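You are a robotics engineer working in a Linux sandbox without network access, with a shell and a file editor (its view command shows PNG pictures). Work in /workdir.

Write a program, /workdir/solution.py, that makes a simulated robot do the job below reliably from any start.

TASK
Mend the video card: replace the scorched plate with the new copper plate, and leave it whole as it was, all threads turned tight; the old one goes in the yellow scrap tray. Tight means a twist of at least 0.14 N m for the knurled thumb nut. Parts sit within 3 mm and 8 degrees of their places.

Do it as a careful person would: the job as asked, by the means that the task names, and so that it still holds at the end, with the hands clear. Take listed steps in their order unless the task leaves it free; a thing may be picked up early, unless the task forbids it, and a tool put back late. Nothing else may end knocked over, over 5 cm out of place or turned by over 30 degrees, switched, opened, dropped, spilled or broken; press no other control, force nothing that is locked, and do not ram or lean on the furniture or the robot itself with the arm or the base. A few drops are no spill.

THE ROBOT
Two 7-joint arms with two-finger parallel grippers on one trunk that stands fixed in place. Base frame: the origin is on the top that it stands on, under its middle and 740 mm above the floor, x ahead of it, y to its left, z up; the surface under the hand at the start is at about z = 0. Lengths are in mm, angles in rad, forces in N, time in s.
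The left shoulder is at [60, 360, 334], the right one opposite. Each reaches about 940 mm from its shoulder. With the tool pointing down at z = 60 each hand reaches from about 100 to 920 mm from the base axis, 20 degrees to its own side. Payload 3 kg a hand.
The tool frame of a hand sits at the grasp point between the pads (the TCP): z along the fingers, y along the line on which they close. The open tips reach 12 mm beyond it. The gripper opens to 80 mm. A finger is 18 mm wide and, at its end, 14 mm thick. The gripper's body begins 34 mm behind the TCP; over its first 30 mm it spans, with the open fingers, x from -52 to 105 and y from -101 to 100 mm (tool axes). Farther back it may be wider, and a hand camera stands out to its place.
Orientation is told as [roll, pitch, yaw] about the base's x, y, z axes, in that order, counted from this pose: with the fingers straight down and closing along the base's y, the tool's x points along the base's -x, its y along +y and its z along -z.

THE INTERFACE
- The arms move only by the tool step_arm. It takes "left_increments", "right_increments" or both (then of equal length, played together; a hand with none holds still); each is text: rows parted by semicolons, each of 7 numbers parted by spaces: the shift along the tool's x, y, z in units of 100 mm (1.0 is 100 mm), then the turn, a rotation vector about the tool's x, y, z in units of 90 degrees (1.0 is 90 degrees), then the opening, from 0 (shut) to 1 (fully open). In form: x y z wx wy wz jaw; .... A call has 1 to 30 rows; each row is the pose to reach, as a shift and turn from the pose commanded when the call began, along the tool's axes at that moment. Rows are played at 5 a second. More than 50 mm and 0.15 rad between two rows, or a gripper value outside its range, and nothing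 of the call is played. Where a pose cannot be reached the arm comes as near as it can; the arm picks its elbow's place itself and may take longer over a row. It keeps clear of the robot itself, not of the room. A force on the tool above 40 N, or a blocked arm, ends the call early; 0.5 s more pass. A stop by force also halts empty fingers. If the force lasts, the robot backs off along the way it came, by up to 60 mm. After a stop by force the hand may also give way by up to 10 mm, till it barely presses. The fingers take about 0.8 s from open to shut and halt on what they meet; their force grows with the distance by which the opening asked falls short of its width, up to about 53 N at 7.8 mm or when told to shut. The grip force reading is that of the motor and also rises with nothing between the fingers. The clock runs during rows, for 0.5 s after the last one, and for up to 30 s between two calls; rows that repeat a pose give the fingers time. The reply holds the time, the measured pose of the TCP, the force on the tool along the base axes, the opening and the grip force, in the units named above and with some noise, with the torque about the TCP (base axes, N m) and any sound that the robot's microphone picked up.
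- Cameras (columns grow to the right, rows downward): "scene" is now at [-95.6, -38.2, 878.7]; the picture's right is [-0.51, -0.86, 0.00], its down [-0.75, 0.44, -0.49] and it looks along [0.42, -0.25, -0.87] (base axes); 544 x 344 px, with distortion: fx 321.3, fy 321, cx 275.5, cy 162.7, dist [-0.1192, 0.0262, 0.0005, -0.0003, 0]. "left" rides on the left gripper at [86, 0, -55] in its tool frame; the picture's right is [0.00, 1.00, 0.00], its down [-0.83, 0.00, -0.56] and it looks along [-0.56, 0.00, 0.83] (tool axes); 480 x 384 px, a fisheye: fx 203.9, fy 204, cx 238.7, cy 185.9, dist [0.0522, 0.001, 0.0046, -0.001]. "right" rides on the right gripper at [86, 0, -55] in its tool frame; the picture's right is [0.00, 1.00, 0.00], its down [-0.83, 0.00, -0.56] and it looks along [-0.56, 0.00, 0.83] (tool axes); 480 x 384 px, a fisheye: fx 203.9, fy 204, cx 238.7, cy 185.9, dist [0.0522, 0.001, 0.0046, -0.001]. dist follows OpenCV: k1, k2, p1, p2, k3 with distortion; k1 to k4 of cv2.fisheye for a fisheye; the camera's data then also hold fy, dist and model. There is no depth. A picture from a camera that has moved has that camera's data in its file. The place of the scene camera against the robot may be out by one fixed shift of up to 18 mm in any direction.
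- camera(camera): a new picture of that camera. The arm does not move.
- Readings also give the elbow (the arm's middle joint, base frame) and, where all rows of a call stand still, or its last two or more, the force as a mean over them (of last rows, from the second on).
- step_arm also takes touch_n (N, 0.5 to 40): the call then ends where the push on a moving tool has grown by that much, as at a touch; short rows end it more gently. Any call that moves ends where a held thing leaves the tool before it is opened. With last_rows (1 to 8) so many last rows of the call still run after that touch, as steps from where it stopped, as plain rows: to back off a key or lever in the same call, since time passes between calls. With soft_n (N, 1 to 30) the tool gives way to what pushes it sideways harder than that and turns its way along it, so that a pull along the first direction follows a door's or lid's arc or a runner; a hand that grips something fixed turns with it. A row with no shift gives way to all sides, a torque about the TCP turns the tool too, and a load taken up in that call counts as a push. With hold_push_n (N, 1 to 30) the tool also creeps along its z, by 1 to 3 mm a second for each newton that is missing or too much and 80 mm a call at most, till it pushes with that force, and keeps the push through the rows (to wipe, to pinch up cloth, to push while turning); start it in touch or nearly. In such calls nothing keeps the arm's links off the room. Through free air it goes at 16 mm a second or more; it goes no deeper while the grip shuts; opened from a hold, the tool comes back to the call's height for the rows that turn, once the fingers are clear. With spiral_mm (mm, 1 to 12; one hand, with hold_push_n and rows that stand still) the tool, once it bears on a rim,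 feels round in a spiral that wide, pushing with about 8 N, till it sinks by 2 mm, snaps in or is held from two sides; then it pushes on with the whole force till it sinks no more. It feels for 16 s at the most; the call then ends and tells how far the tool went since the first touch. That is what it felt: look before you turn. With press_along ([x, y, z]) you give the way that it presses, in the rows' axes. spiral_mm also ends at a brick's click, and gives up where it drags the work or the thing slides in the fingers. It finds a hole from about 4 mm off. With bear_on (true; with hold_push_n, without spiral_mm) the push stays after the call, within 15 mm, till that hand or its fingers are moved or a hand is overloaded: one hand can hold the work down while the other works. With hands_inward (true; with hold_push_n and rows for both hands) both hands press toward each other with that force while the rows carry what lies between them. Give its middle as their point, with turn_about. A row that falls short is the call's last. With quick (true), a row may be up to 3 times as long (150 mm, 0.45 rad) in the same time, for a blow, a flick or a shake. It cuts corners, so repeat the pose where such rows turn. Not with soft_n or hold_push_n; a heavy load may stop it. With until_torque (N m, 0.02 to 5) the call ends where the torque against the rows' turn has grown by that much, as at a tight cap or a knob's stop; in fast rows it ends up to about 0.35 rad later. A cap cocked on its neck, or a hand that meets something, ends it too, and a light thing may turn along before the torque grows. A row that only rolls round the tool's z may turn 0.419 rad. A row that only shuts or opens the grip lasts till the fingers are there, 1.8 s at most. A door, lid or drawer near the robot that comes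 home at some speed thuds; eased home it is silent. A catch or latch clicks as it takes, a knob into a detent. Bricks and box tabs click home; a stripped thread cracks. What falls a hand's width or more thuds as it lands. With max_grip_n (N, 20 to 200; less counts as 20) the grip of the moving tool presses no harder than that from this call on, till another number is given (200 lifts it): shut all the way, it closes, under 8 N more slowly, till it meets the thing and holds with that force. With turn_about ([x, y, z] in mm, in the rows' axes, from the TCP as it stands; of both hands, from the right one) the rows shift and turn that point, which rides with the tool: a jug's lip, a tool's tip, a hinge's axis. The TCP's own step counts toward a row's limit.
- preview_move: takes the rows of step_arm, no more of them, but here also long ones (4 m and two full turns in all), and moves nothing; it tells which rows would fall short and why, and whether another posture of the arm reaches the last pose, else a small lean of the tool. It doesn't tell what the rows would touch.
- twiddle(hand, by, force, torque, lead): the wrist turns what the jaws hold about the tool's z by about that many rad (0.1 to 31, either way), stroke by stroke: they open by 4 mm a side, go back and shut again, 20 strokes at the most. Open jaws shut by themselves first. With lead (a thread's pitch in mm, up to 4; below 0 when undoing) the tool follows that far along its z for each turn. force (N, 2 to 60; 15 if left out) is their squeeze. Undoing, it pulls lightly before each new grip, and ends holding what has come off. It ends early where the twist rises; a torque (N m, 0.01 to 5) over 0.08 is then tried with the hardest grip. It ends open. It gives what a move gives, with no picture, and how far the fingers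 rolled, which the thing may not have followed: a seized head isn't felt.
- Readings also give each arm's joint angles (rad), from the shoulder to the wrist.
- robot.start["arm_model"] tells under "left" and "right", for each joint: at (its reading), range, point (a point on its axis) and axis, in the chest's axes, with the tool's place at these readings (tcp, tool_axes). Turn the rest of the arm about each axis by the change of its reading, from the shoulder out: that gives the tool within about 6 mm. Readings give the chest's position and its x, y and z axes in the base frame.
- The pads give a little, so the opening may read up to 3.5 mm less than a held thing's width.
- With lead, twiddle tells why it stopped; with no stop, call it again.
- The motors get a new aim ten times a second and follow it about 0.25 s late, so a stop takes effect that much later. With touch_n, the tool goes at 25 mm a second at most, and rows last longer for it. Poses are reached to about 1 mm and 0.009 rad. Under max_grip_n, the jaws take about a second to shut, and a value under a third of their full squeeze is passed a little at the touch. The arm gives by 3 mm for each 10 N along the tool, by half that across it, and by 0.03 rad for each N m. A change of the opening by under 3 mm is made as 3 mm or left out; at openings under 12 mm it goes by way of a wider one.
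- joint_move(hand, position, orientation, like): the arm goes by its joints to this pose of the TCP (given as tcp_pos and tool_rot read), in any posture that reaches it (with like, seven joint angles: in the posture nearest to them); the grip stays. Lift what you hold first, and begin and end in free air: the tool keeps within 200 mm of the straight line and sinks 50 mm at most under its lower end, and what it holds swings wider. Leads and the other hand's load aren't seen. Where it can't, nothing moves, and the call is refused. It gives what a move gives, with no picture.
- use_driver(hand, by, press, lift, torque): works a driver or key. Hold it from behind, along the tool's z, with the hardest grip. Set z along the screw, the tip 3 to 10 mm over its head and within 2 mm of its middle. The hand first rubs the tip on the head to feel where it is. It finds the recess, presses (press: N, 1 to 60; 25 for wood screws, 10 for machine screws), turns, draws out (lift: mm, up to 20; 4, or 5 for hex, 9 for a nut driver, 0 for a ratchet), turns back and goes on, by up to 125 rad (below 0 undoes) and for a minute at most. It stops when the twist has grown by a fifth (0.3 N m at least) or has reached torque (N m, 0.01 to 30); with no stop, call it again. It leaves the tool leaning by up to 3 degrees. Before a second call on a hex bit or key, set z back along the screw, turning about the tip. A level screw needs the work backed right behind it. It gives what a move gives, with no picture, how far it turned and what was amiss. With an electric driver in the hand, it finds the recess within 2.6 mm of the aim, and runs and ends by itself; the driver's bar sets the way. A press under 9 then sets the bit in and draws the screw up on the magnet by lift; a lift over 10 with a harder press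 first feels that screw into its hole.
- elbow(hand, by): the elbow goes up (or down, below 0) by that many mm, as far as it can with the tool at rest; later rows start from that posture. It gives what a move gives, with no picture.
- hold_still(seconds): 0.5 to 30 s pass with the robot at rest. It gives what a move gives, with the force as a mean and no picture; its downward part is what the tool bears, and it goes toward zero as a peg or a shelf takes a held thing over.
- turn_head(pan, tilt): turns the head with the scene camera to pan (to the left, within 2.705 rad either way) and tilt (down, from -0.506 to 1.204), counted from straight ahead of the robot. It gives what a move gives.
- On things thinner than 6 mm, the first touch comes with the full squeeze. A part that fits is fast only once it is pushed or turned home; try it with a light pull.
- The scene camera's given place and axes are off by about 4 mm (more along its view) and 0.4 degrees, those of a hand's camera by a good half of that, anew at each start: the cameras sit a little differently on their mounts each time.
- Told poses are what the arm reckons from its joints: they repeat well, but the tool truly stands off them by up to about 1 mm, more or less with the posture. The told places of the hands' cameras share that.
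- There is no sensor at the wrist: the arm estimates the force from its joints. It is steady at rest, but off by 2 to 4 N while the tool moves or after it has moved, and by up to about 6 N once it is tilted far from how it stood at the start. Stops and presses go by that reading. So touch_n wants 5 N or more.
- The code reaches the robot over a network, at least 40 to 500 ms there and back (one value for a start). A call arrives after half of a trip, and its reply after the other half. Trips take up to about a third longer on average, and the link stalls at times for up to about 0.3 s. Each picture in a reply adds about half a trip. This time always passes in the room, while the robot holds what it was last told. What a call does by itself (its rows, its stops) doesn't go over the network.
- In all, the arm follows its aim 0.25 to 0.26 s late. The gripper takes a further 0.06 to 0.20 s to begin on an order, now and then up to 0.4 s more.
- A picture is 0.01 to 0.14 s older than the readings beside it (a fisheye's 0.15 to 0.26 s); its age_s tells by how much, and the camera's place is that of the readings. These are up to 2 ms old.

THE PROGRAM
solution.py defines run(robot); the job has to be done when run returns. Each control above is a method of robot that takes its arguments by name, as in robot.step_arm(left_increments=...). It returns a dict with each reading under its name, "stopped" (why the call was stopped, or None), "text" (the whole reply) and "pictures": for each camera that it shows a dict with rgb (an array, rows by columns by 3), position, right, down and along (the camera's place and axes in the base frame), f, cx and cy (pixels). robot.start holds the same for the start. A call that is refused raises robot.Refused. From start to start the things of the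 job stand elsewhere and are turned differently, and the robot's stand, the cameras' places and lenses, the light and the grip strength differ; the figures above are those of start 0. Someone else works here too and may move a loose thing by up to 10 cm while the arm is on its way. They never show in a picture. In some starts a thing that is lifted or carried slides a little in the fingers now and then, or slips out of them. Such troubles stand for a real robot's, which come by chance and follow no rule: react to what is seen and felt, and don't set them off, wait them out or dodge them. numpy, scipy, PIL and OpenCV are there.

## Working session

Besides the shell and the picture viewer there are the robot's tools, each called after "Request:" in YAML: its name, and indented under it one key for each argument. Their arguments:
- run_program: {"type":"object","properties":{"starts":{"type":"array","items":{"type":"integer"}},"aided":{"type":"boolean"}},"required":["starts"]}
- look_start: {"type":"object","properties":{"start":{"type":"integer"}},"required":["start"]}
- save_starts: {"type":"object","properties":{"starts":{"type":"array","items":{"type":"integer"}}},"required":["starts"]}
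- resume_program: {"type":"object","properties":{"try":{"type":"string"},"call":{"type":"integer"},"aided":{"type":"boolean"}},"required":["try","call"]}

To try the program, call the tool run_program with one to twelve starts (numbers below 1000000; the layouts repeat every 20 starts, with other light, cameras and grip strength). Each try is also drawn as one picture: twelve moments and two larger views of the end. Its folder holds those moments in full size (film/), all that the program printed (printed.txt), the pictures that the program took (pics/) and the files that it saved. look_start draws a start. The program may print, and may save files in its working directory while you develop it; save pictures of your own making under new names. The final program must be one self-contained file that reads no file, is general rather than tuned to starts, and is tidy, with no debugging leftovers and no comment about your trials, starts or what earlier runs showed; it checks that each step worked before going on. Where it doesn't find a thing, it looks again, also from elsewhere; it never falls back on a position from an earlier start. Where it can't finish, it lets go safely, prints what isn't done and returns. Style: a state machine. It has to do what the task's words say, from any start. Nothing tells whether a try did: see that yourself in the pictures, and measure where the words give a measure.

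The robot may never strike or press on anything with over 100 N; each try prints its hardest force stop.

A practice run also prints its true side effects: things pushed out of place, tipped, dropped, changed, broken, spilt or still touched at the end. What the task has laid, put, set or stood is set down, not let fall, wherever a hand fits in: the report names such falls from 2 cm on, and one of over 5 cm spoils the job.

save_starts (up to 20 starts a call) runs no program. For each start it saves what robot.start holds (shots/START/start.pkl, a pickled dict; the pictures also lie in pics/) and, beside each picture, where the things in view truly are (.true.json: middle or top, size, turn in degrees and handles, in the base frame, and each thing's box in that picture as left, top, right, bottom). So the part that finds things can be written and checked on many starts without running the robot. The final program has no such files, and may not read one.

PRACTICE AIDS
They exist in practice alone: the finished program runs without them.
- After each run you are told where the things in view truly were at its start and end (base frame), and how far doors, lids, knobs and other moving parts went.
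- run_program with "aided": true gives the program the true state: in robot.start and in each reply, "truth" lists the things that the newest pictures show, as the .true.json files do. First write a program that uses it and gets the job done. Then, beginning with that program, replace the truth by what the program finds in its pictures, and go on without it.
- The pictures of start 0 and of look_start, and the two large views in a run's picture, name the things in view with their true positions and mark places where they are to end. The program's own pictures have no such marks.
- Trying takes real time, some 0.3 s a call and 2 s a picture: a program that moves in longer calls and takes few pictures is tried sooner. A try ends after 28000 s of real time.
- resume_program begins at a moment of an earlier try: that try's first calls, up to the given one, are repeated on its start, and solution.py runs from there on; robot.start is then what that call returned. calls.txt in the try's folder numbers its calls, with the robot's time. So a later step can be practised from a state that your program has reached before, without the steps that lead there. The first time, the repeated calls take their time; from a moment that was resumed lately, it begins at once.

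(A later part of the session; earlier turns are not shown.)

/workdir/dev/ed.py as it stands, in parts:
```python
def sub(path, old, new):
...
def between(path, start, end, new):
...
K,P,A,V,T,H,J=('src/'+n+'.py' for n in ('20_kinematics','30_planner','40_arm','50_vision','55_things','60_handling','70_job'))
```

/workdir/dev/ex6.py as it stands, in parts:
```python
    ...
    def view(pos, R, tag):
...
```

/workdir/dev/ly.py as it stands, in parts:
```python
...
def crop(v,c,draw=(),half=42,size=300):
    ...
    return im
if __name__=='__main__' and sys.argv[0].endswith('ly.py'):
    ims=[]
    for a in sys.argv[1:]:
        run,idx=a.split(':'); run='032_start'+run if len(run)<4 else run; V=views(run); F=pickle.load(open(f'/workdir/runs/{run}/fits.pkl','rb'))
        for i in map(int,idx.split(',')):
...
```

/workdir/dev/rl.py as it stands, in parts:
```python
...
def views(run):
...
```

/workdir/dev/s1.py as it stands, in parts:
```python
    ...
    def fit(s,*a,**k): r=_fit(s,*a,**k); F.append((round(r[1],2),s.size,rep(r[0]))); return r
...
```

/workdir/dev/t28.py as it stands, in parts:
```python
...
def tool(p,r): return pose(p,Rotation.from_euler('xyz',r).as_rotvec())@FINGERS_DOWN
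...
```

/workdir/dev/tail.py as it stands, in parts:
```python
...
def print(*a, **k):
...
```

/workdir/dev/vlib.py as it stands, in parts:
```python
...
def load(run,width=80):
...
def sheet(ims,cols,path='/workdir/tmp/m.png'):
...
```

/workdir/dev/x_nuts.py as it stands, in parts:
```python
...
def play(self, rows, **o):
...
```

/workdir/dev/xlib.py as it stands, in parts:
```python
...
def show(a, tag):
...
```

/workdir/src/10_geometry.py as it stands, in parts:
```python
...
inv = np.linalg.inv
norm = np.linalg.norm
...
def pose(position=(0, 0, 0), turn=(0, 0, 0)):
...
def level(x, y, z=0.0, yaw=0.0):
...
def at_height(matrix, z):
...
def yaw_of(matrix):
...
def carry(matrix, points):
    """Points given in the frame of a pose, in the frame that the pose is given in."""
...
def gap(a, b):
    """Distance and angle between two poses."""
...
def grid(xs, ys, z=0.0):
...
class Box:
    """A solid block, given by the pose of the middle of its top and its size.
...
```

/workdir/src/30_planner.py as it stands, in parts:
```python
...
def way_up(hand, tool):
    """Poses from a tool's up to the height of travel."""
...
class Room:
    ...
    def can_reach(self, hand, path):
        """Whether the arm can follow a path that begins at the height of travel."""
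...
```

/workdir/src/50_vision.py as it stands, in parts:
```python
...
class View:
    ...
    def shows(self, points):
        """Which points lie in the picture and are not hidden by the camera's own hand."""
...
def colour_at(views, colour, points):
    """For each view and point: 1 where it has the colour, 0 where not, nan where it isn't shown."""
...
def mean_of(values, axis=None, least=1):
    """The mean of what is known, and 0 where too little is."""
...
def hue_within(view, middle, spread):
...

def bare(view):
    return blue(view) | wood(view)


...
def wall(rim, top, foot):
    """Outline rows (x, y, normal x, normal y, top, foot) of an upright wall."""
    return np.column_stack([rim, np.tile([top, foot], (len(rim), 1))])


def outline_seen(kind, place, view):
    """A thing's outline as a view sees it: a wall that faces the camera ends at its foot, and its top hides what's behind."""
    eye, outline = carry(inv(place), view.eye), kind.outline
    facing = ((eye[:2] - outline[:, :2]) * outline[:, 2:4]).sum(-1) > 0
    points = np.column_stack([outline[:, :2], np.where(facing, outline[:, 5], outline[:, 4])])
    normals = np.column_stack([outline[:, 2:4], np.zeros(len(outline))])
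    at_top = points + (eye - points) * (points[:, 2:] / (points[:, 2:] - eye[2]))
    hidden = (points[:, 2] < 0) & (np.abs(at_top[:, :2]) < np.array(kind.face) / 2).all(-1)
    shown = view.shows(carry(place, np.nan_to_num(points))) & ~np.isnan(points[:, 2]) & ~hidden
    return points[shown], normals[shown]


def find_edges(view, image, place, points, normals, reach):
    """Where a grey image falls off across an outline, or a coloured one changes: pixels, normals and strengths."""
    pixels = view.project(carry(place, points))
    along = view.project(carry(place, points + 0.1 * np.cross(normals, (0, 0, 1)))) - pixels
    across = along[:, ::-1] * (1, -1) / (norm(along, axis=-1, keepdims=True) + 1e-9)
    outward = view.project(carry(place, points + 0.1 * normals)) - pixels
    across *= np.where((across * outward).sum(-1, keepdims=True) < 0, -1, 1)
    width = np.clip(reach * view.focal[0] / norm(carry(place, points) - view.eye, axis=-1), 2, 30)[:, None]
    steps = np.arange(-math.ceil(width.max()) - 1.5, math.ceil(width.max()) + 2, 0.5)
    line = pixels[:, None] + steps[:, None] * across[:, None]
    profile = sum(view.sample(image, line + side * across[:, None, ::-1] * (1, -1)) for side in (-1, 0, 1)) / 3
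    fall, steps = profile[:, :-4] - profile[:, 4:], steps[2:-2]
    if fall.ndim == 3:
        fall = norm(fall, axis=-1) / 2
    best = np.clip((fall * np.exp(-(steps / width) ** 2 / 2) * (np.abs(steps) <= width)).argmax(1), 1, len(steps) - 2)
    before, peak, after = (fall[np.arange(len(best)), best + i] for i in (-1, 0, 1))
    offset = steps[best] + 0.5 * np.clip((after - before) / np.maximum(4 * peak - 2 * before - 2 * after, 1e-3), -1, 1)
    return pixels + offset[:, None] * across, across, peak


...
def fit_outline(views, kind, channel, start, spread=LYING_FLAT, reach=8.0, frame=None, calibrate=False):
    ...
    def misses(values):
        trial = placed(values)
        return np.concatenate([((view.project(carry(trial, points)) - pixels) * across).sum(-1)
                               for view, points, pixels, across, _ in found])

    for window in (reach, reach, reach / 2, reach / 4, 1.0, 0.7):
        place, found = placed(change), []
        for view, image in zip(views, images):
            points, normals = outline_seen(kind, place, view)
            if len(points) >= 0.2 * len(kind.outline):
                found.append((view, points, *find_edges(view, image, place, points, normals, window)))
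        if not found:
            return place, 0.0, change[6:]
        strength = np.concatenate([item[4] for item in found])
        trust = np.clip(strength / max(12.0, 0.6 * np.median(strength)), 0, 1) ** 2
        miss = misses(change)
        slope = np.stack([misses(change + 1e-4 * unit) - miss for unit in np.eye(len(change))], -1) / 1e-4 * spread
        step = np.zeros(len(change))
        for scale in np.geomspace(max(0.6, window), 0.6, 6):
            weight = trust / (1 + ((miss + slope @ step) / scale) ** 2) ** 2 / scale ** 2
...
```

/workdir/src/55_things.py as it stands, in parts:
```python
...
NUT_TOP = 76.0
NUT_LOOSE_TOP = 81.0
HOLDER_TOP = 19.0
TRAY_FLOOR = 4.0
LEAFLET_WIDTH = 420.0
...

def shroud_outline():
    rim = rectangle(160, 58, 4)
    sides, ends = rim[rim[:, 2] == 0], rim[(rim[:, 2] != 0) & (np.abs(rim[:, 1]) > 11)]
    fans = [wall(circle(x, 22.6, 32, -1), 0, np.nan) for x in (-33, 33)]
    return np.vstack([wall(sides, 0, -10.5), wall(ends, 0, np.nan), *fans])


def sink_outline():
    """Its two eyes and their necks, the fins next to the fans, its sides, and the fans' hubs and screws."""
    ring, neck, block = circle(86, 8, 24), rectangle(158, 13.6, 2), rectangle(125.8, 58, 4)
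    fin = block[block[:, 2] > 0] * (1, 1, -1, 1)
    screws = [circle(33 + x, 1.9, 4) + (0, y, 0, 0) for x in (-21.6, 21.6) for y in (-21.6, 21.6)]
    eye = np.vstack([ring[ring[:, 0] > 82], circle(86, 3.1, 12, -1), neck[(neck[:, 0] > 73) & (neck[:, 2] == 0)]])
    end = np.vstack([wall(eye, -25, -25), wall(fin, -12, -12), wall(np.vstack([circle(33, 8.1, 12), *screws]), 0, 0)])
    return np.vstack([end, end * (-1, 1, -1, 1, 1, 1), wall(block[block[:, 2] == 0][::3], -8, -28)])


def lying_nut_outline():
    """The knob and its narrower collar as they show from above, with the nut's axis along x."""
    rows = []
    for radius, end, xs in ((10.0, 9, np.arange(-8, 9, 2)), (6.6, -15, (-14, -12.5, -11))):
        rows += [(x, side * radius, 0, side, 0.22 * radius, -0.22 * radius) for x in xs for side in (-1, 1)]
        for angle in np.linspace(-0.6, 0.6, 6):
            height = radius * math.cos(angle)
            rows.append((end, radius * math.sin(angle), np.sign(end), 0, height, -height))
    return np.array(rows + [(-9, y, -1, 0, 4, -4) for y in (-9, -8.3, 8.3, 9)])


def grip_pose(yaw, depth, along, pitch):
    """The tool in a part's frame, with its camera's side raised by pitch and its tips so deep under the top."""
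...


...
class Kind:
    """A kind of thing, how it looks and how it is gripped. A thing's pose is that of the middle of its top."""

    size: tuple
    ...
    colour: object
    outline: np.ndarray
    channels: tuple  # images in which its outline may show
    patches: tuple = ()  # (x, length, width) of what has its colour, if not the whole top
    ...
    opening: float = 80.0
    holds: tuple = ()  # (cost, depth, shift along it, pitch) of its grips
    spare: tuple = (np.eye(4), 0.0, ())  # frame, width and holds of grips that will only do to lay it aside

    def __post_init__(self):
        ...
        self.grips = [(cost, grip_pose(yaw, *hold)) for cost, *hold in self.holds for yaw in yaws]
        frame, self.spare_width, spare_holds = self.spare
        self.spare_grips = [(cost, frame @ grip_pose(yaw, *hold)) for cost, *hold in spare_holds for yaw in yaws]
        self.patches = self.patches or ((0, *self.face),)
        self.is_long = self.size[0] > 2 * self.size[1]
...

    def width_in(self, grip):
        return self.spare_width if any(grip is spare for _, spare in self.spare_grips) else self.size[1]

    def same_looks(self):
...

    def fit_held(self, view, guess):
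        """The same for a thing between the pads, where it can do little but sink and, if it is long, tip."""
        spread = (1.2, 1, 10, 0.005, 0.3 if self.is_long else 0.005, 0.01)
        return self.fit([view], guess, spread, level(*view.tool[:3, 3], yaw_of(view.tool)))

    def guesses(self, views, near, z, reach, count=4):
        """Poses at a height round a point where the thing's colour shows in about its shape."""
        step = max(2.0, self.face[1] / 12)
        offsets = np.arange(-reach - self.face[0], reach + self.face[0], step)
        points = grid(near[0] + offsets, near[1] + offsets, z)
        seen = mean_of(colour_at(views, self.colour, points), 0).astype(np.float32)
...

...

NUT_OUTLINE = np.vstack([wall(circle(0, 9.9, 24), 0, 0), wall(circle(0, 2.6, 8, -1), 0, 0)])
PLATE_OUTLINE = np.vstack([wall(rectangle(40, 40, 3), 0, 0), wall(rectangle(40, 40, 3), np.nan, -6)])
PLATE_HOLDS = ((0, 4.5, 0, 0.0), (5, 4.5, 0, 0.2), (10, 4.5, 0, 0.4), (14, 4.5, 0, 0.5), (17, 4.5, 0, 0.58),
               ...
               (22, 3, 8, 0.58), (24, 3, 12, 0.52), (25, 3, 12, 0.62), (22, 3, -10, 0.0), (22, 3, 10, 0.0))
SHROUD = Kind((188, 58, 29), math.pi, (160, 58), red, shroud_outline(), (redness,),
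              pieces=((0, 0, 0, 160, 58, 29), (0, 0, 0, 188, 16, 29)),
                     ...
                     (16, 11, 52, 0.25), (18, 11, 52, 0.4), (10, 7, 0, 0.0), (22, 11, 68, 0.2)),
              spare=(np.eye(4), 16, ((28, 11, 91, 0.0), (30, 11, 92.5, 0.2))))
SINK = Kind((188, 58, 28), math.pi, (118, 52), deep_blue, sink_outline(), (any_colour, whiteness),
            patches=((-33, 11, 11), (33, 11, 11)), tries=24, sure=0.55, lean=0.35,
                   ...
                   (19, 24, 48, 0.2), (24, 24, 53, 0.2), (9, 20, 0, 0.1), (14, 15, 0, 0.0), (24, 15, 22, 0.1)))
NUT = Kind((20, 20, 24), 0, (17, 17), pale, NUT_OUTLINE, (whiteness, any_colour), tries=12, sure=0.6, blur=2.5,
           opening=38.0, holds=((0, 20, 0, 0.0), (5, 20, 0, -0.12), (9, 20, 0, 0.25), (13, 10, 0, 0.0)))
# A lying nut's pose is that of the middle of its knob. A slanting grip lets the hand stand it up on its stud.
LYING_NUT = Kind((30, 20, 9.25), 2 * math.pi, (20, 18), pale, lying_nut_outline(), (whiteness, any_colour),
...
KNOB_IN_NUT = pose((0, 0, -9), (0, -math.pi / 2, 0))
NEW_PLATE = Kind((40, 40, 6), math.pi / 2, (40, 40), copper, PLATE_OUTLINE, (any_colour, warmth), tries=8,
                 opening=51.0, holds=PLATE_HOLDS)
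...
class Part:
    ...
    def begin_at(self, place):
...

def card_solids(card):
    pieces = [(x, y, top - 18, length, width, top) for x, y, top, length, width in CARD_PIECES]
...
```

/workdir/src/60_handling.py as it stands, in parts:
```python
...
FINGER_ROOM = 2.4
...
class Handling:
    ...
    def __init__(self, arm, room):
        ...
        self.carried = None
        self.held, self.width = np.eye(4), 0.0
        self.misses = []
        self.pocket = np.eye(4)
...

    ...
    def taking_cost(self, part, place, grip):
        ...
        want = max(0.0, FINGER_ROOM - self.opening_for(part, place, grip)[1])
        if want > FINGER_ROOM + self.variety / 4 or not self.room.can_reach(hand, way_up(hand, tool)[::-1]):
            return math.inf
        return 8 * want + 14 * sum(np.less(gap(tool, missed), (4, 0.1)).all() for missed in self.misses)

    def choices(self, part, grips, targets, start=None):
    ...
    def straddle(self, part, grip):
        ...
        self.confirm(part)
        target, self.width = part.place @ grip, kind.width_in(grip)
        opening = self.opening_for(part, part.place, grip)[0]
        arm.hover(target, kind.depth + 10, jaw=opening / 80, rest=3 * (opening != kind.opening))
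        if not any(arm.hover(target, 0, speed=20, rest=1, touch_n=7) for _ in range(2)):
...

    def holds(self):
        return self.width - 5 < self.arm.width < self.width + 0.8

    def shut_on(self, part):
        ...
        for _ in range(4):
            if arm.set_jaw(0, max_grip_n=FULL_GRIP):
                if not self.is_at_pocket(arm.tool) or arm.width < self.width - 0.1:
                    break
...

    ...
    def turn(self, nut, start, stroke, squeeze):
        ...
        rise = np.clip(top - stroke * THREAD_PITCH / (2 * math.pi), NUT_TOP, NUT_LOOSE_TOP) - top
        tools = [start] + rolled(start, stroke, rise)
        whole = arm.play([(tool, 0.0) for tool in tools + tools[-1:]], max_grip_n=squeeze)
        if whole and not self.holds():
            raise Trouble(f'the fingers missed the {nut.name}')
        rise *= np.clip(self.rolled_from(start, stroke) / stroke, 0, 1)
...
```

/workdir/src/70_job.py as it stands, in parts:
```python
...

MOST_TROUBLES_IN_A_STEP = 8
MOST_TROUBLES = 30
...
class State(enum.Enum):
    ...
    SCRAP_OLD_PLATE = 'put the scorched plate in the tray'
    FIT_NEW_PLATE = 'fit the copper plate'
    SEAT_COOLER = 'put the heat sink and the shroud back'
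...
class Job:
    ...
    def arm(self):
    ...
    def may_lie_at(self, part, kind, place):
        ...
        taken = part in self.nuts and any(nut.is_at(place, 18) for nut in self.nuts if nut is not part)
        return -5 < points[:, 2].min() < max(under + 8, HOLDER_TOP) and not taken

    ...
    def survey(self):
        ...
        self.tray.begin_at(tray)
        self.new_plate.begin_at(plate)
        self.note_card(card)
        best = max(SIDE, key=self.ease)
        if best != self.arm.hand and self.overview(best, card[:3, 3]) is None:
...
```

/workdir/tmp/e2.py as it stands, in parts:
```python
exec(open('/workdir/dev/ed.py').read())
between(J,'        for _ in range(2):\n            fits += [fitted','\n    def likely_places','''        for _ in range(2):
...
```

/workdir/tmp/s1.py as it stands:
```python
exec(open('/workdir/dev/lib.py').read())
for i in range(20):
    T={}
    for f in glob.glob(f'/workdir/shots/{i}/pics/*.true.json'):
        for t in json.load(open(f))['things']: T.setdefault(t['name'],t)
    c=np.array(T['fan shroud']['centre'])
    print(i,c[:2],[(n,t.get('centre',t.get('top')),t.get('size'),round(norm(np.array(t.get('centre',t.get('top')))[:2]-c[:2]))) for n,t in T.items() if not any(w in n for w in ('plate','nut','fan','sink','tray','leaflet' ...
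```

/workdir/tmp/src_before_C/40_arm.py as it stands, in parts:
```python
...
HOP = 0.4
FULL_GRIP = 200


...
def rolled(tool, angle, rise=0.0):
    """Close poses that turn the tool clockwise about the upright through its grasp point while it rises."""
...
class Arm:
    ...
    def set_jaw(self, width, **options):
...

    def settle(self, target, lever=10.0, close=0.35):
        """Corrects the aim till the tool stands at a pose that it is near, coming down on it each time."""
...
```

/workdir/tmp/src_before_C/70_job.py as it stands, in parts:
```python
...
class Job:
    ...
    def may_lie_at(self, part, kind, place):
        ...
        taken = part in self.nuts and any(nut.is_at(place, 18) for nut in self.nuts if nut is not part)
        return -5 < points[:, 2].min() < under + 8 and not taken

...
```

View /workdir/tmp/m.png

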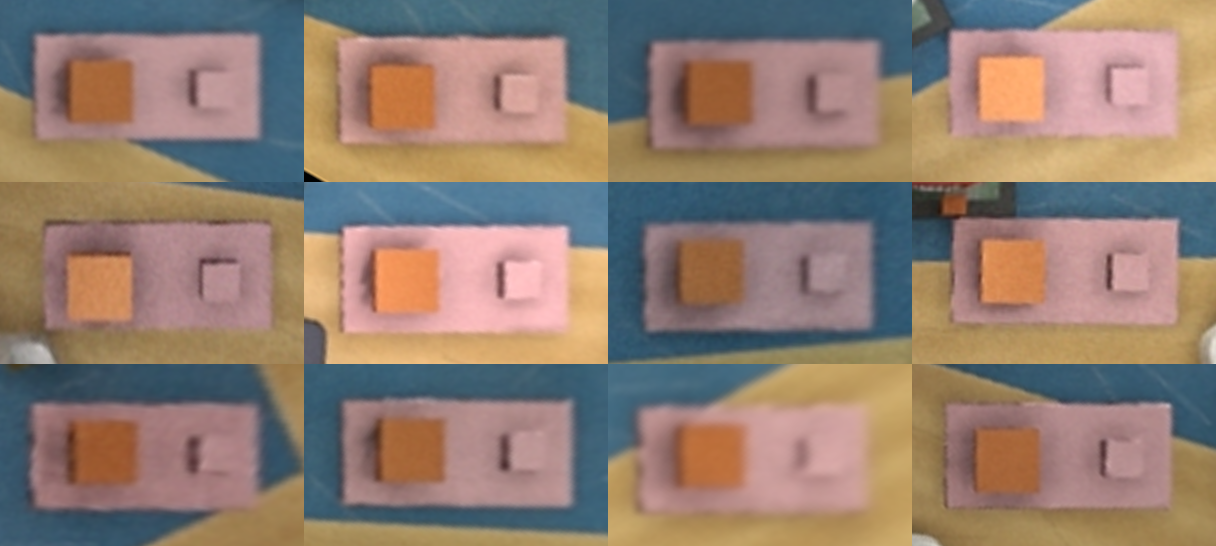

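```bash
cd /workdir; cp -r src tmp/src_before_D; cat dev/ed.py; grep -n "outline_seen\|\.outline\|find_edges" src/*.py dev/*.py | grep -v "^src/50" | cut -c1-140; cat dev/k8.py dev/s2.py
```

```text
def sub(path, old, new):
    path='/workdir/'+path; s=open(path).read()
    assert s.count(old)==1, (path, s.count(old), old)
    open(path,'w').write(s.replace(old,new))
def between(path, start, end, new):
    path='/workdir/'+path; s=open(path).read()
    assert s.count(start)==1, (path, s.count(start), start)
    a=s.index(start); b=s.index(end,a+1) if end else len(s)
    open(path,'w').write(s[:a]+new+s[b:])
K,P,A,V,T,H,J=('src/'+n+'.py' for n in ('20_kinematics','30_planner','40_arm','50_vision','55_things','60_handling','70_job'))
dev/ly.py:21:            d=[(carry(f[0][5][0],outline_seen(LYING_NUT,f[0][5][0],v)[0]),(0,0,255))] if f else []
dev/t10.py:5:    place,q,shift=fit_outline(hv,COOLER.outline,COOLER.channel,c,calibrate=True)
dev/v1.py:6:            pts,n=outline_seen(o,p,v)
dev/v1.py:8:            px,ac,st=find_edges(v,channel(v),p,pts,n,1.5); m=((v.project(carry(p,pts))-px)*ac).sum(-1); tot.append(np.where(st>1
dev/v2.py:13:        o=wall(circle(-33,22.4,96,-1),0,-1.3); pts,n=outline_seen(o,p6,v); px,ac,st=find_edges(v,redness(v),p6,pts,n,1.5)
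dev/vlib.py:17:    pts,_=outline_seen(kind,place,v)
"""Dry run of setting a lying nut: k8.py layouts"""
exec(open("/workdir/dev/why.py").read().split("if __name__")[0])
LOWEST[0]=-9; Job.locate=lambda s,p:None
for a in sys.argv[1].split(','):
  i=int(a.rstrip('lr')); job,card=make(i,{'l':'left','r':'right'}.get(a[-1])); job.survey(); R=job.room; q0=job.arm.joints.copy()
  rng=np.random.default_rng(i)
  for k in range(int(sys.argv[2])):
    nut=job.nuts[k%2]; other_nut=job.nuts[1-k%2]; other_nut.kind=NUT; other_nut.put(other_nut.home)
    nut.kind=NUT; nut.put(nut.home); spots=cheapest_first(job.parking_spots(nut)); spot=spots[12*rng.integers(6)][1]
    nut.kind=LYING_NUT; nut.put(level(*spot[:2,3],9.25,rng.uniform(0,6.28))); job.part=nut; job.step=State.SET_NUT; job.troubles=[]; job.hand.carried=None
    job.arm.hop(q0); t0=time.time(); OUT.clear(); res=[rep(nut.place)[[0,1,5]].round()]; G=[]
    _lift=Handling.lift
    job.hand.lift=lambda part,grip:(G.append('%+.2f/%d'%(grip[0,2]*-1,grip[0,0]>0)),_lift(job.hand,part,grip))[1]
    for attempt in range(3):
        try: job.set_nut(); res.append('OK'); break
        except Trouble as e:
            res.append(str(e)); job.troubles.append((job.step,nut))
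            if job.hand.carried is not None: res.append('carried'); break
            for arm in job.arms.values(): arm.calibrated=True
            job.work_round(nut); res.append((job.arm.hand,rep(nut.place)[[0,1,5]].round()))
    try: res.append(job.hand.look_round(card[:3,3],150) and 'left it')
    except Trouble as e: res.append('trapped')
    print(i,job.arm.hand,*res,G,[o[:30] for o in OUT if 'low' not in o],'%.0fs'%(time.time()-t0),flush=True)
"""s2.py RUN...: sightings on the first near look of every recovery, against the truth."""
exec(open("/workdir/dev/s1.py").read())
import re
for run in sys.argv[1:]:
    job=job_for(run); VV=views(run); parts={p.name:p for p in (job.shroud,job.sink,job.old_plate,job.new_plate,*job.nuts)}
    eps=[]; cur=None
    for line in open(f'/workdir/runs/{run}/trace.txt'):
        if line.startswith('=='):
            m=re.match(r'== RECOVER (.*) (left|right) t',line); cur=None
            if m and m[1] in parts: cur=[]; eps.append((m[1],cur))
        m=re.search(r' picture (\d+) ',line)
        if m and cur is not None: cur.append(int(m[1]))
    done=set()
    for name,idx in eps:
        idx=[i for i in idx if norm(VV[i].tool[:3,3]-VV[idx[0]].tool[:3,3])<8][:4]
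        if not idx or VV[idx[0]].width<79: continue
        part=parts[name]; word={'scorched plate':'scorched','copper plate':'copper'}.get(name,name.split()[-1]); c=VV[idx[0]].tool[:3,3]
        tr=sorted([t for i in idx for t in VV[i].truth if word in t['name']],key=lambda t:norm(np.subtract(t['centre'],c)[:2]))[:1]
        key=(name,str(tr and tr[0]['centre']))
        if key in done: continue
        done.add(key); t0=time.time()
        for n in job.nuts: n.place=n.home if n is part else level(0,0,500)
        Q=[]; _fit=Kind.fit
        def fit(s,*a,**k): r=_fit(s,*a,**k); Q.append((r[0],r[1])); return r
        Kind.fit=fit; S=job.sightings(part,[VV[i] for i in idx],level(c[0],c[1],70),70); Kind.fit=_fit
        out=[(k.size[0],carry(p,(0,0,0) if k is LYING_NUT else (0,0,-18 if k is SINK else -k.size[2]/2)).round(1),'y%.0f t%.0f q%.2f'%(np.degrees(yaw_of(p)),np.degrees(tilt_of(p)),[q for a,q in Q if a is p][0])) for k,p in S[:2]]
        print(run,name,idx,'%.0fs'%(time.time()-t0),[(t['centre'],t['yaw'],t['tilt']) for t in tr],'->',*out,flush=True)
```

```bash
cd /workdir; python3 - <<'EOF'
exec(open('/workdir/dev/ed.py').read())
# --- outlines as functions of the eye
between(V,"def outline_seen(","def find_edges(",'''def walls_outline(walls, face):
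    """The outline of a thing made of upright walls under a top of some size.

    An outline is a function of where the eye is. It gives points (nan if hidden), outward normals and tangents.
    """
    normals = np.column_stack([walls[:, 2:4], np.zeros(len(walls))])

    def outline(eye):
        facing = ((eye[:2] - walls[:, :2]) * walls[:, 2:4]).sum(-1) > 0
        points = np.column_stack([walls[:, :2], np.where(facing, walls[:, 5], walls[:, 4])])
        at_top = points + (eye - points) * (points[:, 2:] / (points[:, 2:] - eye[2]))
        points[(points[:, 2] < 0) & (np.abs(at_top[:, :2]) < np.array(face) / 2).all(-1)] = np.nan
        return points, normals, np.cross(normals, (0, 0, 1))

    return outline


def outline_seen(kind, place, view):
    """The points, normals and tangents of what a view shows of a thing's outline; None if that is too little."""
    points, normals, tangents = kind.outline(carry(inv(place), view.eye))
    shown = view.shows(carry(place, np.nan_to_num(points))) & ~np.isnan(points[:, 2])
    return (points[shown], normals[shown], tangents[shown]) if shown.mean() >= 0.2 else None


''')
sub(V,"def find_edges(view, image, place, points, normals, reach):","def find_edges(view, image, place, points, normals, tangents, reach):")
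sub(V,"points + 0.1 * np.cross(normals, (0, 0, 1)))) - pixels","points + 0.1 * tangents)) - pixels")
sub(V,'''            points, normals = outline_seen(kind, place, view)
            if len(points) >= 0.2 * len(kind.outline):
                found.append((view, points, *find_edges(view, image, place, points, normals, window)))
''','''            seen = outline_seen(kind, place, view)
            if seen is not None:
                found.append((view, seen[0], *find_edges(view, image, place, *seen, window)))
''')
sub(V,'''    """Outline rows (x, y, normal x, normal y, top, foot) of an upright wall."""''','''    """Rows (x, y, normal x, normal y, top, foot) of an upright wall; facing the camera it is seen to end at its foot."""''')
sub(V,"def bare(view):",'''def pink(view):
    return hue_within(view, 337, 27) & (np.abs(view.saturation - 0.2) < 0.1) & (view.value > 0.6)


def bare(view):''')
sub(T,"def shroud_outline():","def shroud_walls():")
sub(T,"def sink_outline():","def sink_walls():")
between(T,"def lying_nut_outline():","def grip_pose(",'''def lying_nut_outline(eye):
    """The rims, the hole and the flanks of a nut with its axis along x, as far as it doesn't hide them itself."""
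    eye = eye + (0, 0, NUT_AXIS_DEPTH)
    towards, distance = math.atan2(eye[2], eye[1]), math.hypot(eye[1], eye[2])
    rims = [(9, 9.9, 24), (-9, 9.9, 24), (-15, 6.6, 16)]
    rims += [(x, 2.6, 8) for x in (9, -15) if abs(eye[0] - x) > 0.4 * distance]
    rows = [(x, radius, 2 * math.pi * i / count, np.sign(x)) for x, radius, count in rims for i in range(count)]
    for radius, xs in ((9.9, range(-8, 9, 2)), (6.6, (-14, -12.5, -11))):
        rows += [(x, radius, side * math.acos(min(1.0, radius / distance)), 0) for x in xs for side in (-1, 1)]
    x, radius, angle, end = np.array(rows).T
    cos, sin = np.cos(angle + towards), np.sin(angle + towards)
    points = np.stack([x, radius * cos, radius * sin], -1)
    rays = points + np.linspace(1, 28, 14)[:, None, None] * (eye - points) / norm(eye - points, axis=-1, keepdims=True)
    girth = 9.6 * (np.abs(rays[..., 0]) < 8.8) + 6.3 * (np.abs(rays[..., 0] + 11.8) < 3)
    seen = (norm(rays[..., 1:], axis=-1) >= girth).all(0)
    normals, tangents = np.stack([end, cos, sin], -1), np.stack([end == 0, -sin * end, cos * end], -1)
    return points[seen] - (0, 0, NUT_AXIS_DEPTH), normals[seen], tangents[seen]


''')
sub(T,"NUT_LOOSE_TOP = 81.0\n","NUT_LOOSE_TOP = 81.0\nNUT_AXIS_DEPTH = 9.75\n")
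sub(T,"    outline: np.ndarray\n","    outline: object  # a function of the eye, or rows of walls\n")
sub(T,"    spare: tuple = (np.eye(4), 0.0, ())  # frame, width and holds of grips that will only do to lay it aside\n",
      "    spares: tuple = ()  # (frame, width, holds) of grips that will only do to lay it aside\n")
sub(T,'''        frame, self.spare_width, spare_holds = self.spare
        self.spare_grips = [(cost, frame @ grip_pose(yaw, *hold)) for cost, *hold in spare_holds for yaw in yaws]
''','''        self.spare_grips, self.spare_widths = [], {}
        for (frame, width, holds), yaw in itertools.product(self.spares, yaws):
            for cost, *hold in holds:
                grip = frame @ grip_pose(yaw, *hold)
                self.spare_grips.append((cost, grip))
                self.spare_widths[id(grip)] = width
        if not callable(self.outline):
            self.outline = walls_outline(self.outline, self.face)
''')
sub(T,"        return self.spare_width if any(grip is spare for _, spare in self.spare_grips) else self.size[1]\n","        return self.spare_widths.get(id(grip), self.size[1])\n")
between(T,"    def fit_held(","    def guesses(",'''    def fit_held(self, view, guess):
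        """The same for a thing between the pads, where it can do little but sink and, if it is long, tip.

        From straight above its sinking doesn't show.
        """
        ray = guess[:3, 3] - view.eye
        spread = (1.2, 1, 0.1 + 10 * (1 - ray[2] ** 2 / (ray @ ray)), 0.005, 0.3 if self.is_long else 0.005, 0.01)
        return self.fit([view], guess, spread, level(*view.tool[:3, 3], yaw_of(view.tool)))

''')
sub(T,"NUT_OUTLINE = np","NUT_WALLS = np"); sub(T,"pale, NUT_OUTLINE,","pale, NUT_WALLS,")
sub(T,"PLATE_OUTLINE = np","PLATE_WALLS = np"); sub(T,"copper, PLATE_OUTLINE,","copper, PLATE_WALLS,")
sub(T,"red, shroud_outline(),","red, shroud_walls(),"); sub(T,"deep_blue, sink_outline(),","deep_blue, sink_walls(),")
sub(T,"spare=(np.eye(4), 16, ((28, 11, 91, 0.0), (30, 11, 92.5, 0.2))))","spares=((np.eye(4), 16, ((28, 11, 91, 0.0), (30, 11, 92.5, 0.2))),))")
between(T,"# A lying nut's pose","NEW_PLATE = ",'''# A lying nut's pose is that of the top of its knob. A slanting grip lets the hand stand it up on its stud.
LYING_NUT = Kind((30, 20, 19), 2 * math.pi, (18, 12), pale, lying_nut_outline, (any_colour, whiteness), tries=4,
                 pieces=((-3, 0, 0, 24, 20, 19),), sure=0.55, lean=1.9, opening=38.0,
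                 holds=((0, 17, 2.5, 0.72), (2, 17, 2.5, 0.62), (6, 17, -1.5, -0.42), (10, 17, 1, 0.3), (14, 17, 0, 0.0),
                        (7, 13, 2.5, 0.72), (12, 13, -1.5, -0.42), (16, 12, 0, 0.0)),
                 spares=[(level(-3 * math.sin(turn), 0, 0, turn), width, ((cost, 16, 0, 0.0), (cost + 6, 12, 0, 0.0)))
                         for turn, width, cost in zip(np.arange(1, 8) * math.pi / 8, (26, 29, 29, 24, 29, 29, 26),
                                                      (24, 30, 26, 18, 26, 30, 24))])
KNOB_IN_NUT = pose((0, 0, -9), (0, -math.pi / 2, 0)) @ level(0, 0, NUT_AXIS_DEPTH)
''')
sub(T,"def card_solids(card):",'''def holder_solid(views, plate):
    """The copper plate lies on one of two posts on a pink board."""
    far_half = grid(np.linspace(0, 65, 8), np.linspace(-28, 28, 7), -8)
    ways = [at_height(plate, 13) @ level(0, 0, 0, yaw) @ level(39, 0) for yaw in NEW_PLATE.same_looks()]
    holder = max(ways, key=lambda way: mean_of(colour_at(views, pink, carry(way, far_half))))
    return Box(holder, (150, 70, 13), ((0, 0, -8, 150, 70, 5), (-39, 0, 0, 24, 24, 13), (39, 0, 0, 24, 24, 13)))


def card_solids(card):''')
sub(J,"        self.new_plate.begin_at(plate)\n","        self.new_plate.begin_at(plate)\n        self.room.low['holder'] = holder_solid(self.views, plate)\n")
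sub(J,"max(under + 8, HOLDER_TOP) and","under + 8 and")
# --- soft first closing
sub(A,"FULL_GRIP = 200\n","SOFT_GRIP = 20\nFULL_GRIP = 200\n")
sub(A,"    def settle(",'''    def shut(self):
        """Shuts the fingers, softly at first: if one of them meets a fixed thing early, the arm has time to give."""
        return self.set_jaw(0, max_grip_n=SOFT_GRIP) and self.set_jaw(0, max_grip_n=FULL_GRIP)

    def settle(''')
sub(H,"            if arm.set_jaw(0, max_grip_n=FULL_GRIP):\n","            if arm.shut():\n")
sub(H,'''        tools = [start] + rolled(start, stroke, rise)
''','''        tools = [start] + rolled(start, stroke, rise)
        if squeeze == FULL_GRIP:
            arm.play([(start, 0.0)], max_grip_n=SOFT_GRIP)
''')
# --- widths, boldness
sub(H,'''        return self.width - 5 < self.arm.width < self.width + 0.8
''','''        return self.least_width < self.arm.width < self.width + 0.8
''')
sub(H,"        self.held, self.width = np.eye(4), 0.0\n","        self.held, self.width, self.least_width = np.eye(4), 0.0, 0.0\n")
sub(H,"        target, self.width = part.place @ grip, kind.width_in(grip)\n","        target, self.width = part.place @ grip, kind.width_in(grip)\n        self.least_width = min(self.width, kind.size[1]) - 5\n")
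sub(H,'''        if want > FINGER_ROOM + self.variety / 4 or not self.room.can_reach(hand, way_up(hand, tool)[::-1]):
            return math.inf
        return 8 * want + 14 * sum(np.less(gap(tool, missed), (4, 0.1)).all() for missed in self.misses)
''','''        misses = sum(np.less(gap(tool, missed), (4, 0.1)).all() for missed in self.misses)
        if misses > 2 or want > FINGER_ROOM + min(1.0, self.variety / 8):
            return math.inf
        return 8 * want + 14 * misses if self.room.can_reach(hand, way_up(hand, tool)[::-1]) else math.inf
''')
sub(J,"MOST_TROUBLES_IN_A_STEP = 8","MOST_TROUBLES_IN_A_STEP = 12")
EOF
sed -i 's/pts,_=outline_seen(kind,place,v)/pts=outline_seen(kind,place,v)[0]/' dev/vlib.py; cat dev/s1.py dev/lib.py
cat > dev/ly2.py <<'EOF'
"""all single-view lying-nut fits of a run again, against the truth"""
exec(open('/workdir/dev/ly.py').read().split("if __name__=='__main__' and sys.argv[0].endswith('ly.py')")[0])
import glob
ims=[]; E=[]
for run in sorted(glob.glob('/workdir/runs/032_*')):
    run=run.split('/')[-1]; V=views(run); F=pickle.load(open(f'/workdir/runs/{run}/fits.pkl','rb')); out=[]
    for name,n,count,place,a,r in F:
        if name!='LYING_NUT' or count!=1: continue
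        v=V[n-1]; guess=place@level(0,0,NUT_AXIS_DEPTH)
        p,q=LYING_NUT.fit_held(v,guess) if a else LYING_NUT.fit([v],guess)
        T=[t for t in v.truth if 'nut' in t['name'] and norm(np.array(t['centre'])-place[:3,3])<15]
        if not T: continue
        e=carry(inv(p),T[0]['centre'])-(-3,0,-NUT_AXIS_DEPTH); e0=carry(inv(r[0]),T[0]['centre'])-(-3,0,0)
        m=norm(carry(p,LYING_NUT.underside)-carry(guess,LYING_NUT.underside),axis=-1).max()
        out.append('%d%s q%.2f>%.2f e%.1f>%.1f m%.1f'%(n-1,'h' if a else '',r[1],q,norm(e0),norm(e),m))
        if (q<0.6 or m>2.5) and len(ims)<15:
            im=crop(v,np.array(T[0]['centre']),[(carry(p,(outline_seen(LYING_NUT,p,v) or [np.zeros((1,3))])[0]),(0,0,255))]); cv2.putText(im,run[-3:]+':'+out[-1],(3,14),0,0.45,(0,255,255),1); ims.append(im)
    print(run[-3:],' | '.join(out))
sheet(ims,5)
EOF
python3 dev/ly2.py
```

```text
"""sightings on logged pictures: s1.py RUN part "[idx]" x,y,z reach"""
exec(open('/workdir/dev/rl.py').read().split("if __name__")[0])
exec(open('/workdir/dev/dry.py').read().split("OUT=[]")[0])
def rep(m): return np.r_[m[:3, 3], np.degrees(turn_of(m))].round(2)
def job_for(run):
    i=int(run.split('start')[1])%20; room,card,L=room_for(i); job=Job(Bot(i)); job.note_card(card); job.new_plate.begin_at(at_height(L['copper plate'],19)); job.tray.begin_at(card@level(288,121,24)); return job
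if __name__=='__main__' and sys.argv[0].endswith('s1.py'):
    job=job_for(sys.argv[1]); VV=views(sys.argv[1]); vs=[VV[i] for i in eval(sys.argv[3])]
    part=eval('job.'+sys.argv[2]); near=level(*eval(sys.argv[4])); t=time.time()
    _fit=Kind.fit; F=[]
    def fit(s,*a,**k): r=_fit(s,*a,**k); F.append((round(r[1],2),s.size,rep(r[0]))); return r
    Kind.fit=fit
    for kind,place in job.sightings(part,vs,near,float(sys.argv[5])): print(kind.size,rep(place))
    print(len(F),'fits %.0fs'%(time.time()-t))
    seen=[]
    for f in sorted(F,key=lambda f:-f[0]):
        if all(norm(f[2]-s[2])>4 for s in seen): seen.append(f); print('   ',*f)
        if len(seen)>7: break
    print([(t['name'],t['centre'],t['yaw'],t['tilt']) for t in vs[0].truth if part.name.split()[-1] in t['name']])
import glob,sys,json,pickle,time
for _f in sorted(glob.glob('/workdir/src/*.py')):
    exec(compile(open(_f).read(),_f,'exec'))
np.set_printoptions(linewidth=200,suppress=True,precision=2)
def trace(*a): pass
LEAF={15:None,16:None}
def layout(i):
    T=[]
    for f in glob.glob(f'/workdir/shots/{i}/pics/*.true.json'): T+=json.load(open(f))['things']
    out={}
    for t in T:
        if 'centre' in t: out.setdefault(t['name'],level(*t['centre'],math.radians(t['yaw'])))
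    return out
100 18 q0.80>0.79 e1.1>0.5 m0.8 | 19h q1.00>0.71 e3.5>0.9 m0.9 | 20 q0.85>0.81 e1.2>0.4 m1.4 | 21 q1.00>0.81 e0.7>0.7 m1.7 | 22h q0.92>0.57 e1.3>0.6 m0.4 | 23h q1.00>0.60 e0.6>1.1 m1.4 | 33 q0.72>0.92 e2.4>1.0 m0.4 | 34h q0.75>0.83 e1.8>1.3 m1.4 | 35h q0.75>0.78 e2.5>3.1 m2.3 | 36 q0.93>0.91 e1.3>0.9 m1.2 | 37 q0.72>0.86 e3.3>2.1 m1.2 | 38h q0.75>0.87 e3.0>2.3 m1.4 | 39h q0.80>0.59 e2.9>3.5 m1.3
102 
104 58 q0.86>0.71 e1.1>1.1 m0.3 | 59h q0.42>0.59 e2.2>1.1 m0.3 | 60 q1.00>0.78 e0.4>0.3 m1.1 | 61 q0.83>0.67 e0.3>0.3 m0.6 | 62h q1.00>0.79 e0.3>0.5 m0.9 | 63h q1.00>0.73 e0.5>0.8 m0.9
105 50 q0.70>0.97 e2.2>1.5 m0.9 | 51h q0.33>0.91 e3.0>1.8 m1.7 | 52 q0.93>0.90 e1.2>1.2 m3.2 | 53 q0.86>0.67 e1.2>1.1 m0.4 | 54h q0.83>0.84 e2.1>1.7 m1.3 | 55h q1.00>0.73 e1.2>1.0 m0.7
106 80 q0.86>0.68 e0.8>0.7 m4.0 | 81h q0.90>0.64 e3.6>1.2 m0.3 | 82h q1.00>0.54 e1.6>1.8 m2.7
107 15 q0.70>0.81 e2.7>0.5 m0.5 | 20 q0.68>0.83 e2.1>0.8 m0.4 | 25 q0.65>0.81 e2.3>0.7 m0.3 | 30 q0.65>0.86 e2.1>0.8 m0.3 | 35 q0.62>0.81 e2.3>0.6 m0.4
109 27 q0.79>0.79 e1.5>1.7 m3.0 | 28h q0.57>0.66 e1.5>1.0 m0.6 | 29 q0.91>0.80 e1.2>1.2 m5.4 | 30 q0.83>0.62 e1.0>0.9 m0.8 | 31h q0.92>0.83 e0.3>1.1 m0.9 | 32h q1.00>0.77 e1.1>0.5 m0.8 | 54 q0.53>0.48 e1.9>9.3 m10.8 | 67 q0.95>0.72 e2.2>1.6 m0.8 | 68h q0.58>0.68 e1.2>1.5 m0.8 | 69 q0.93>0.80 e0.7>0.7 m1.1 | 70 q0.97>0.68 e0.6>0.6 m1.2 | 71h q0.92>0.79 e1.9>1.3 m0.9 | 72h q0.92>0.72 e0.3>0.8 m1.3
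111 26 q0.80>0.73 e2.6>0.5 m1.0 | 27h q0.86>0.74 e4.7>4.3 m3.0 | 28 q0.88>0.86 e0.7>1.0 m2.4 | 29 q0.75>0.67 e1.7>1.8 m1.4 | 30h q0.92>0.79 e1.8>1.7 m1.4 | 31h q0.93>0.74 e1.8>1.6 m1.9 | 56 q0.85>0.72 e2.9>2.2 m1.1 | 57h q1.00>0.70 e3.2>2.6 m1.2 | 58 q0.97>0.77 e2.0>1.2 m0.4 | 66 q0.95>0.81 e2.3>2.3 m0.9 | 67h q1.00>0.57 e2.4>1.6 m0.5 | 68 q0.89>0.81 e0.7>1.4 m2.9 | 69 q0.75>0.62 e2.5>2.5 m2.1 | 70h q0.92>0.93 e2.8>2.1 m1.4 | 71 q1.00>0.81 e2.2>2.2 m1.1
113 19 q0.89>0.69 e3.8>3.9 m2.9 | 20h q1.00>0.74 e1.7>2.7 m1.4 | 21 q0.94>0.80 e0.8>1.4 m0.3 | 22 q0.47>0.68 e8.9>4.5 m5.7 | 27 q0.80>0.87 e3.4>3.4 m1.6 | 28h q0.60>0.87 e1.9>2.5 m1.6 | 41 q0.78>0.63 e4.2>4.2 m3.2 | 42h q0.83>0.55 e2.5>3.9 m0.5 | 43 q0.94>0.83 e0.7>1.5 m2.0 | 44 q0.68>0.97 e2.8>1.5 m1.0 | 45h q0.58>0.59 e2.4>1.6 m1.7 | 46 q0.82>0.80 e0.9>1.6 m4.2
116 
118 15 q1.00>0.79 e2.6>2.5 m1.0 | 16h q0.92>0.75 e3.6>1.8 m0.3 | 17 q0.81>0.71 e2.5>2.4 m1.8 | 18 q0.86>0.64 e3.4>2.8 m1.1 | 19h q1.00>0.62 e5.2>2.9 m0.8 | 20 q0.83>0.76 e1.4>1.6 m2.3 | 21 q0.86>0.64 e2.3>2.2 m1.1 | 22h q1.00>0.71 e4.5>2.1 m0.4 | 23 q0.83>0.57 e1.7>1.9 m2.1 | 24 q0.81>0.54 e2.1>1.9 m1.3 | 25h q1.00>0.73 e5.2>2.4 m0.4 | 26 q0.92>0.72 e2.1>1.9 m2.6 | 27 q0.14>0.84 e3.0>0.8 m1.9 | 32 q0.27>0.87 e6.1>0.9 m1.3
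119 41 q0.92>0.69 e0.5>0.5 m1.3 | 46 q0.78>0.64 e0.3>0.4 m0.7 | 51 q0.53>0.95 e2.0>0.7 m0.6 | 56 q0.89>0.72 e0.5>0.5 m1.6
```

View /workdir/tmp/m.png

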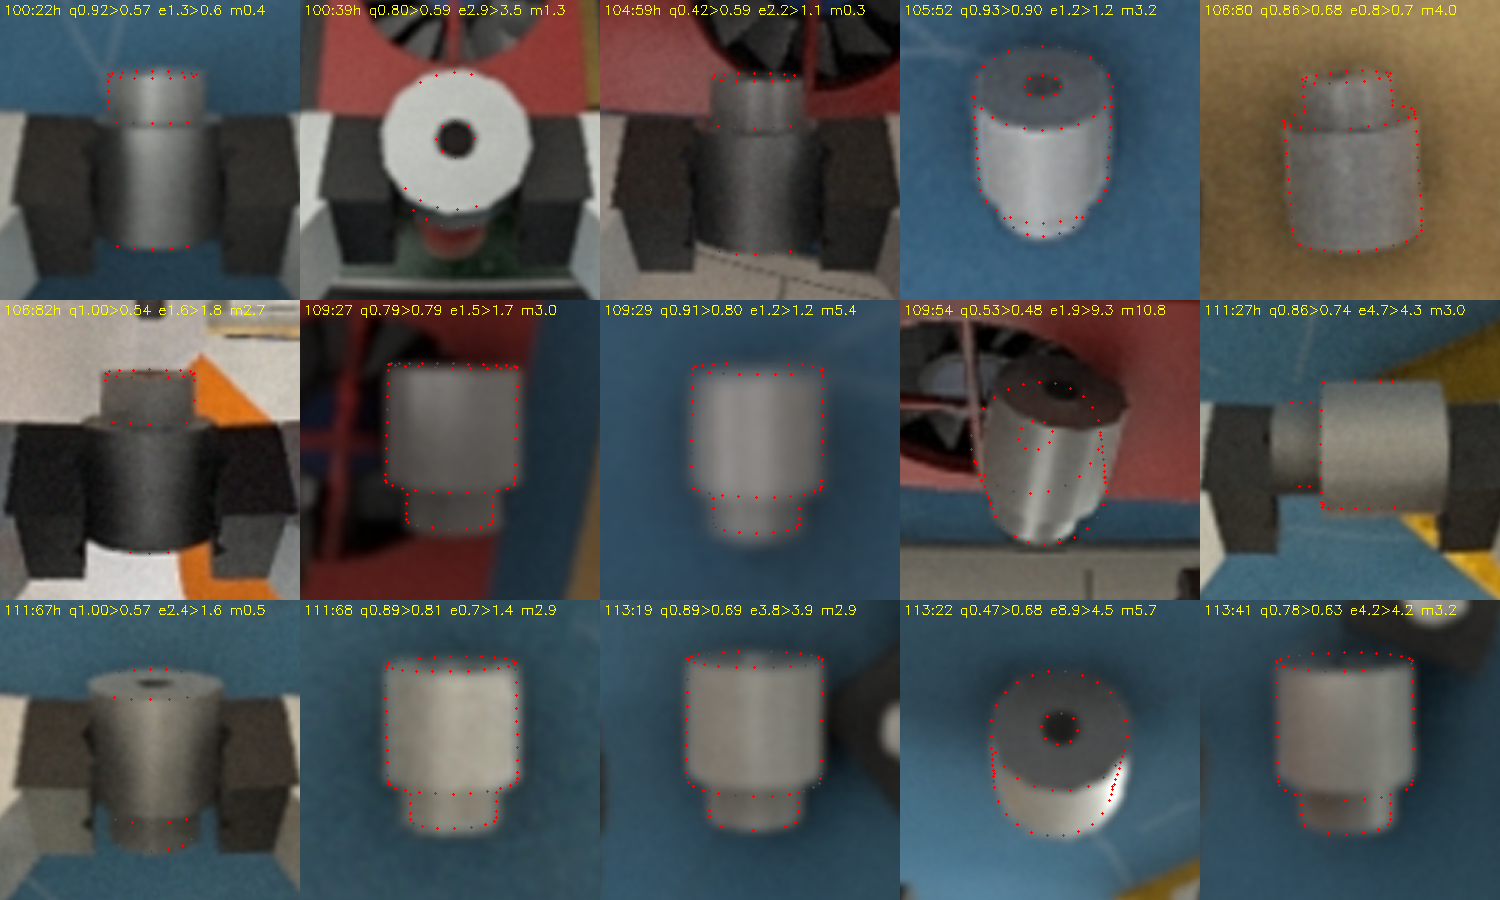

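```bash
cd /workdir; python3 - <<'EOF'
exec(open('/workdir/dev/ed.py').read())
between(T,"    rims = [(9, 9.9, 24)","    for radius, xs in ((9.9",'''    rows = []
    for x, radius, count in ((9, 9.9, 24), (-9, 9.9, 24), (-15, 6.6, 16), (9, 2.6, 8), (-15, 2.6, 8)):
        edge_on = abs(eye[0] - x) < 0.3 * distance
        rows += [(x, radius, angle, np.sign(x)) for angle in np.arange(count) * 2 * math.pi / count
                 if not edge_on or radius * math.cos(angle) > 3]
''')
EOF
sed -i "s/carry(p,(0,0,0) if k is LYING_NUT/carry(p,(-3,0,-9.75) if k is LYING_NUT/" dev/s2.py
sed -i "s/job.tray.begin_at(card@level(288,121,24)); return job/job.tray.begin_at(card@level(288,121,24)); job.room.low['holder']=Box(at_height(L['copper plate'],13)@level(39,0),(150,70,13),((0,0,-8,150,70,5),(-39,0,0,24,24,13),(39,0,0,24,24,13))); return job/" dev/s1.py
export OMP_NUM_THREADS=1; (python3 dev/s2.py 032_start{100,102,104,105,106,107} > tmp/a.txt 2>&1 &  python3 dev/s2.py 032_start{109,111,113,118,119} > tmp/b.txt 2>&1; wait); cat tmp/a.txt tmp/b.txt | cut -c10-220
```

```text
Still running in the background as job /tmp/bash_jobs.1000/4c7d5982c980 (pid 16475).
```

```bash
cd /workdir; cat tmp/a.txt tmp/b.txt | cut -c10-220
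```

```text
100 first nut [10, 11, 12, 13] 57s [([334.0, -428.0, 9.0], 32.0, 90)] -> (30, array([ 333.2, -427.9,    9.2]), 'y122 t0 q0.91')
100 second nut [29, 30, 31, 32] 57s [([184.0, -130.0, 9.0], -89.0, 90)] ->
102 first nut [9, 10, 11, 12] 61s [([246.0, -598.0, 17.0], -75.0, 0)] -> (20, array([ 248.1, -598.7,   17.3]), 'y-0 t0 q0.97')
102 first nut [17, 18, 19, 20] 56s [([248.0, -671.0, 12.0], -50.0, 0)] -> (20, array([ 250. , -671.6,   12. ]), 'y0 t0 q0.98')
102 first nut [23, 24, 25] 48s [([248.0, -393.0, 17.0], -106.0, 13)] -> (20, array([ 250.9, -396.8,   17.5]), 'y0 t0 q0.86')
104 first nut [11, 12, 13, 14] 59s [([319.0, 255.0, 64.0], -135.0, 0)] -> (20, array([319. , 254.3,  64. ]), 'y-0 t0 q0.98')
104 first nut [20, 21, 22, 23] 72s [([241.0, 167.0, 64.0], 174.0, 0)] ->
104 second nut [31, 32, 33, 34] 46s [([396.0, 301.0, 12.0], -79.0, 0)] -> (20, array([396.2, 300.1,  12. ]), 'y-0 t0 q1.00')
104 second nut [37, 38, 39, 40] 61s [([388.0, 294.0, 12.0], -72.0, 0)] -> (20, array([388.9, 294. ,  12. ]), 'y0 t0 q1.00')
104 first nut [48, 49, 50, 51] 45s [([406.0, 304.0, 12.0], 12.0, 0)] -> (20, array([406.2, 303.3,  12. ]), 'y0 t0 q0.99')
109 first nut [11, 12, 13, 14] 32s [([221.0, 179.0, 61.0], -50.0, 109)] -> (30, array([217.1, 177. ,  58.2]), 'y48 t27 q0.72')
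109 second nut [40, 41, 42, 43] 51s [([237.0, 61.0, 12.0], -48.0, 0)] -> (20, array([236.7,  60.8,  12. ]), 'y-0 t0 q0.98')
109 second nut [46, 47, 48, 49] 71s [([288.0, 229.0, 61.0], 83.0, 112)] -> (30, array([283.8, 232.9,  58.4]), 'y-53 t24 q0.66')
111 first nut [10, 11, 12, 13] 50s [([336.0, -584.0, 9.0], 61.0, 90)] -> (30, array([ 336.8, -583.6,    9.6]), 'y-28 t0 q0.77')
111 second nut [39, 40, 41, 42] 59s [([340.0, -368.0, 9.0], -70.0, 90)] -> (30, array([ 341.2, -367.3,    9.3]), 'y-161 t0 q0.84')
111 second nut [48, 49, 50, 51] 74s [([316.0, -431.0, 9.0], -68.0, 90)] ->
111 second nut [59, 60, 61] 47s [([262.0, -574.0, 9.0], -90.0, 90)] -> (30, array([ 262.8, -573.8,    9.2]), 'y180 t0 q0.82')
113 first nut [11, 12, 13, 14] 60s [([231.0, -525.0, 9.0], -128.0, 90)] -> (30, array([ 231.8, -523.4,   11.4]), 'y144 t0 q0.87')
113 first nut [23, 24, 25, 26] 62s [([247.0, -638.0, 9.0], -150.0, 90)] -> (30, array([ 247.4, -637.4,   11.7]), 'y120 t0 q0.81')
113 first nut [29, 30, 31, 32] 63s [([241.0, -530.0, 9.0], -158.0, 90)] -> (30, array([ 242. , -529.3,   12.5]), 'y111 t0 q0.80')
```

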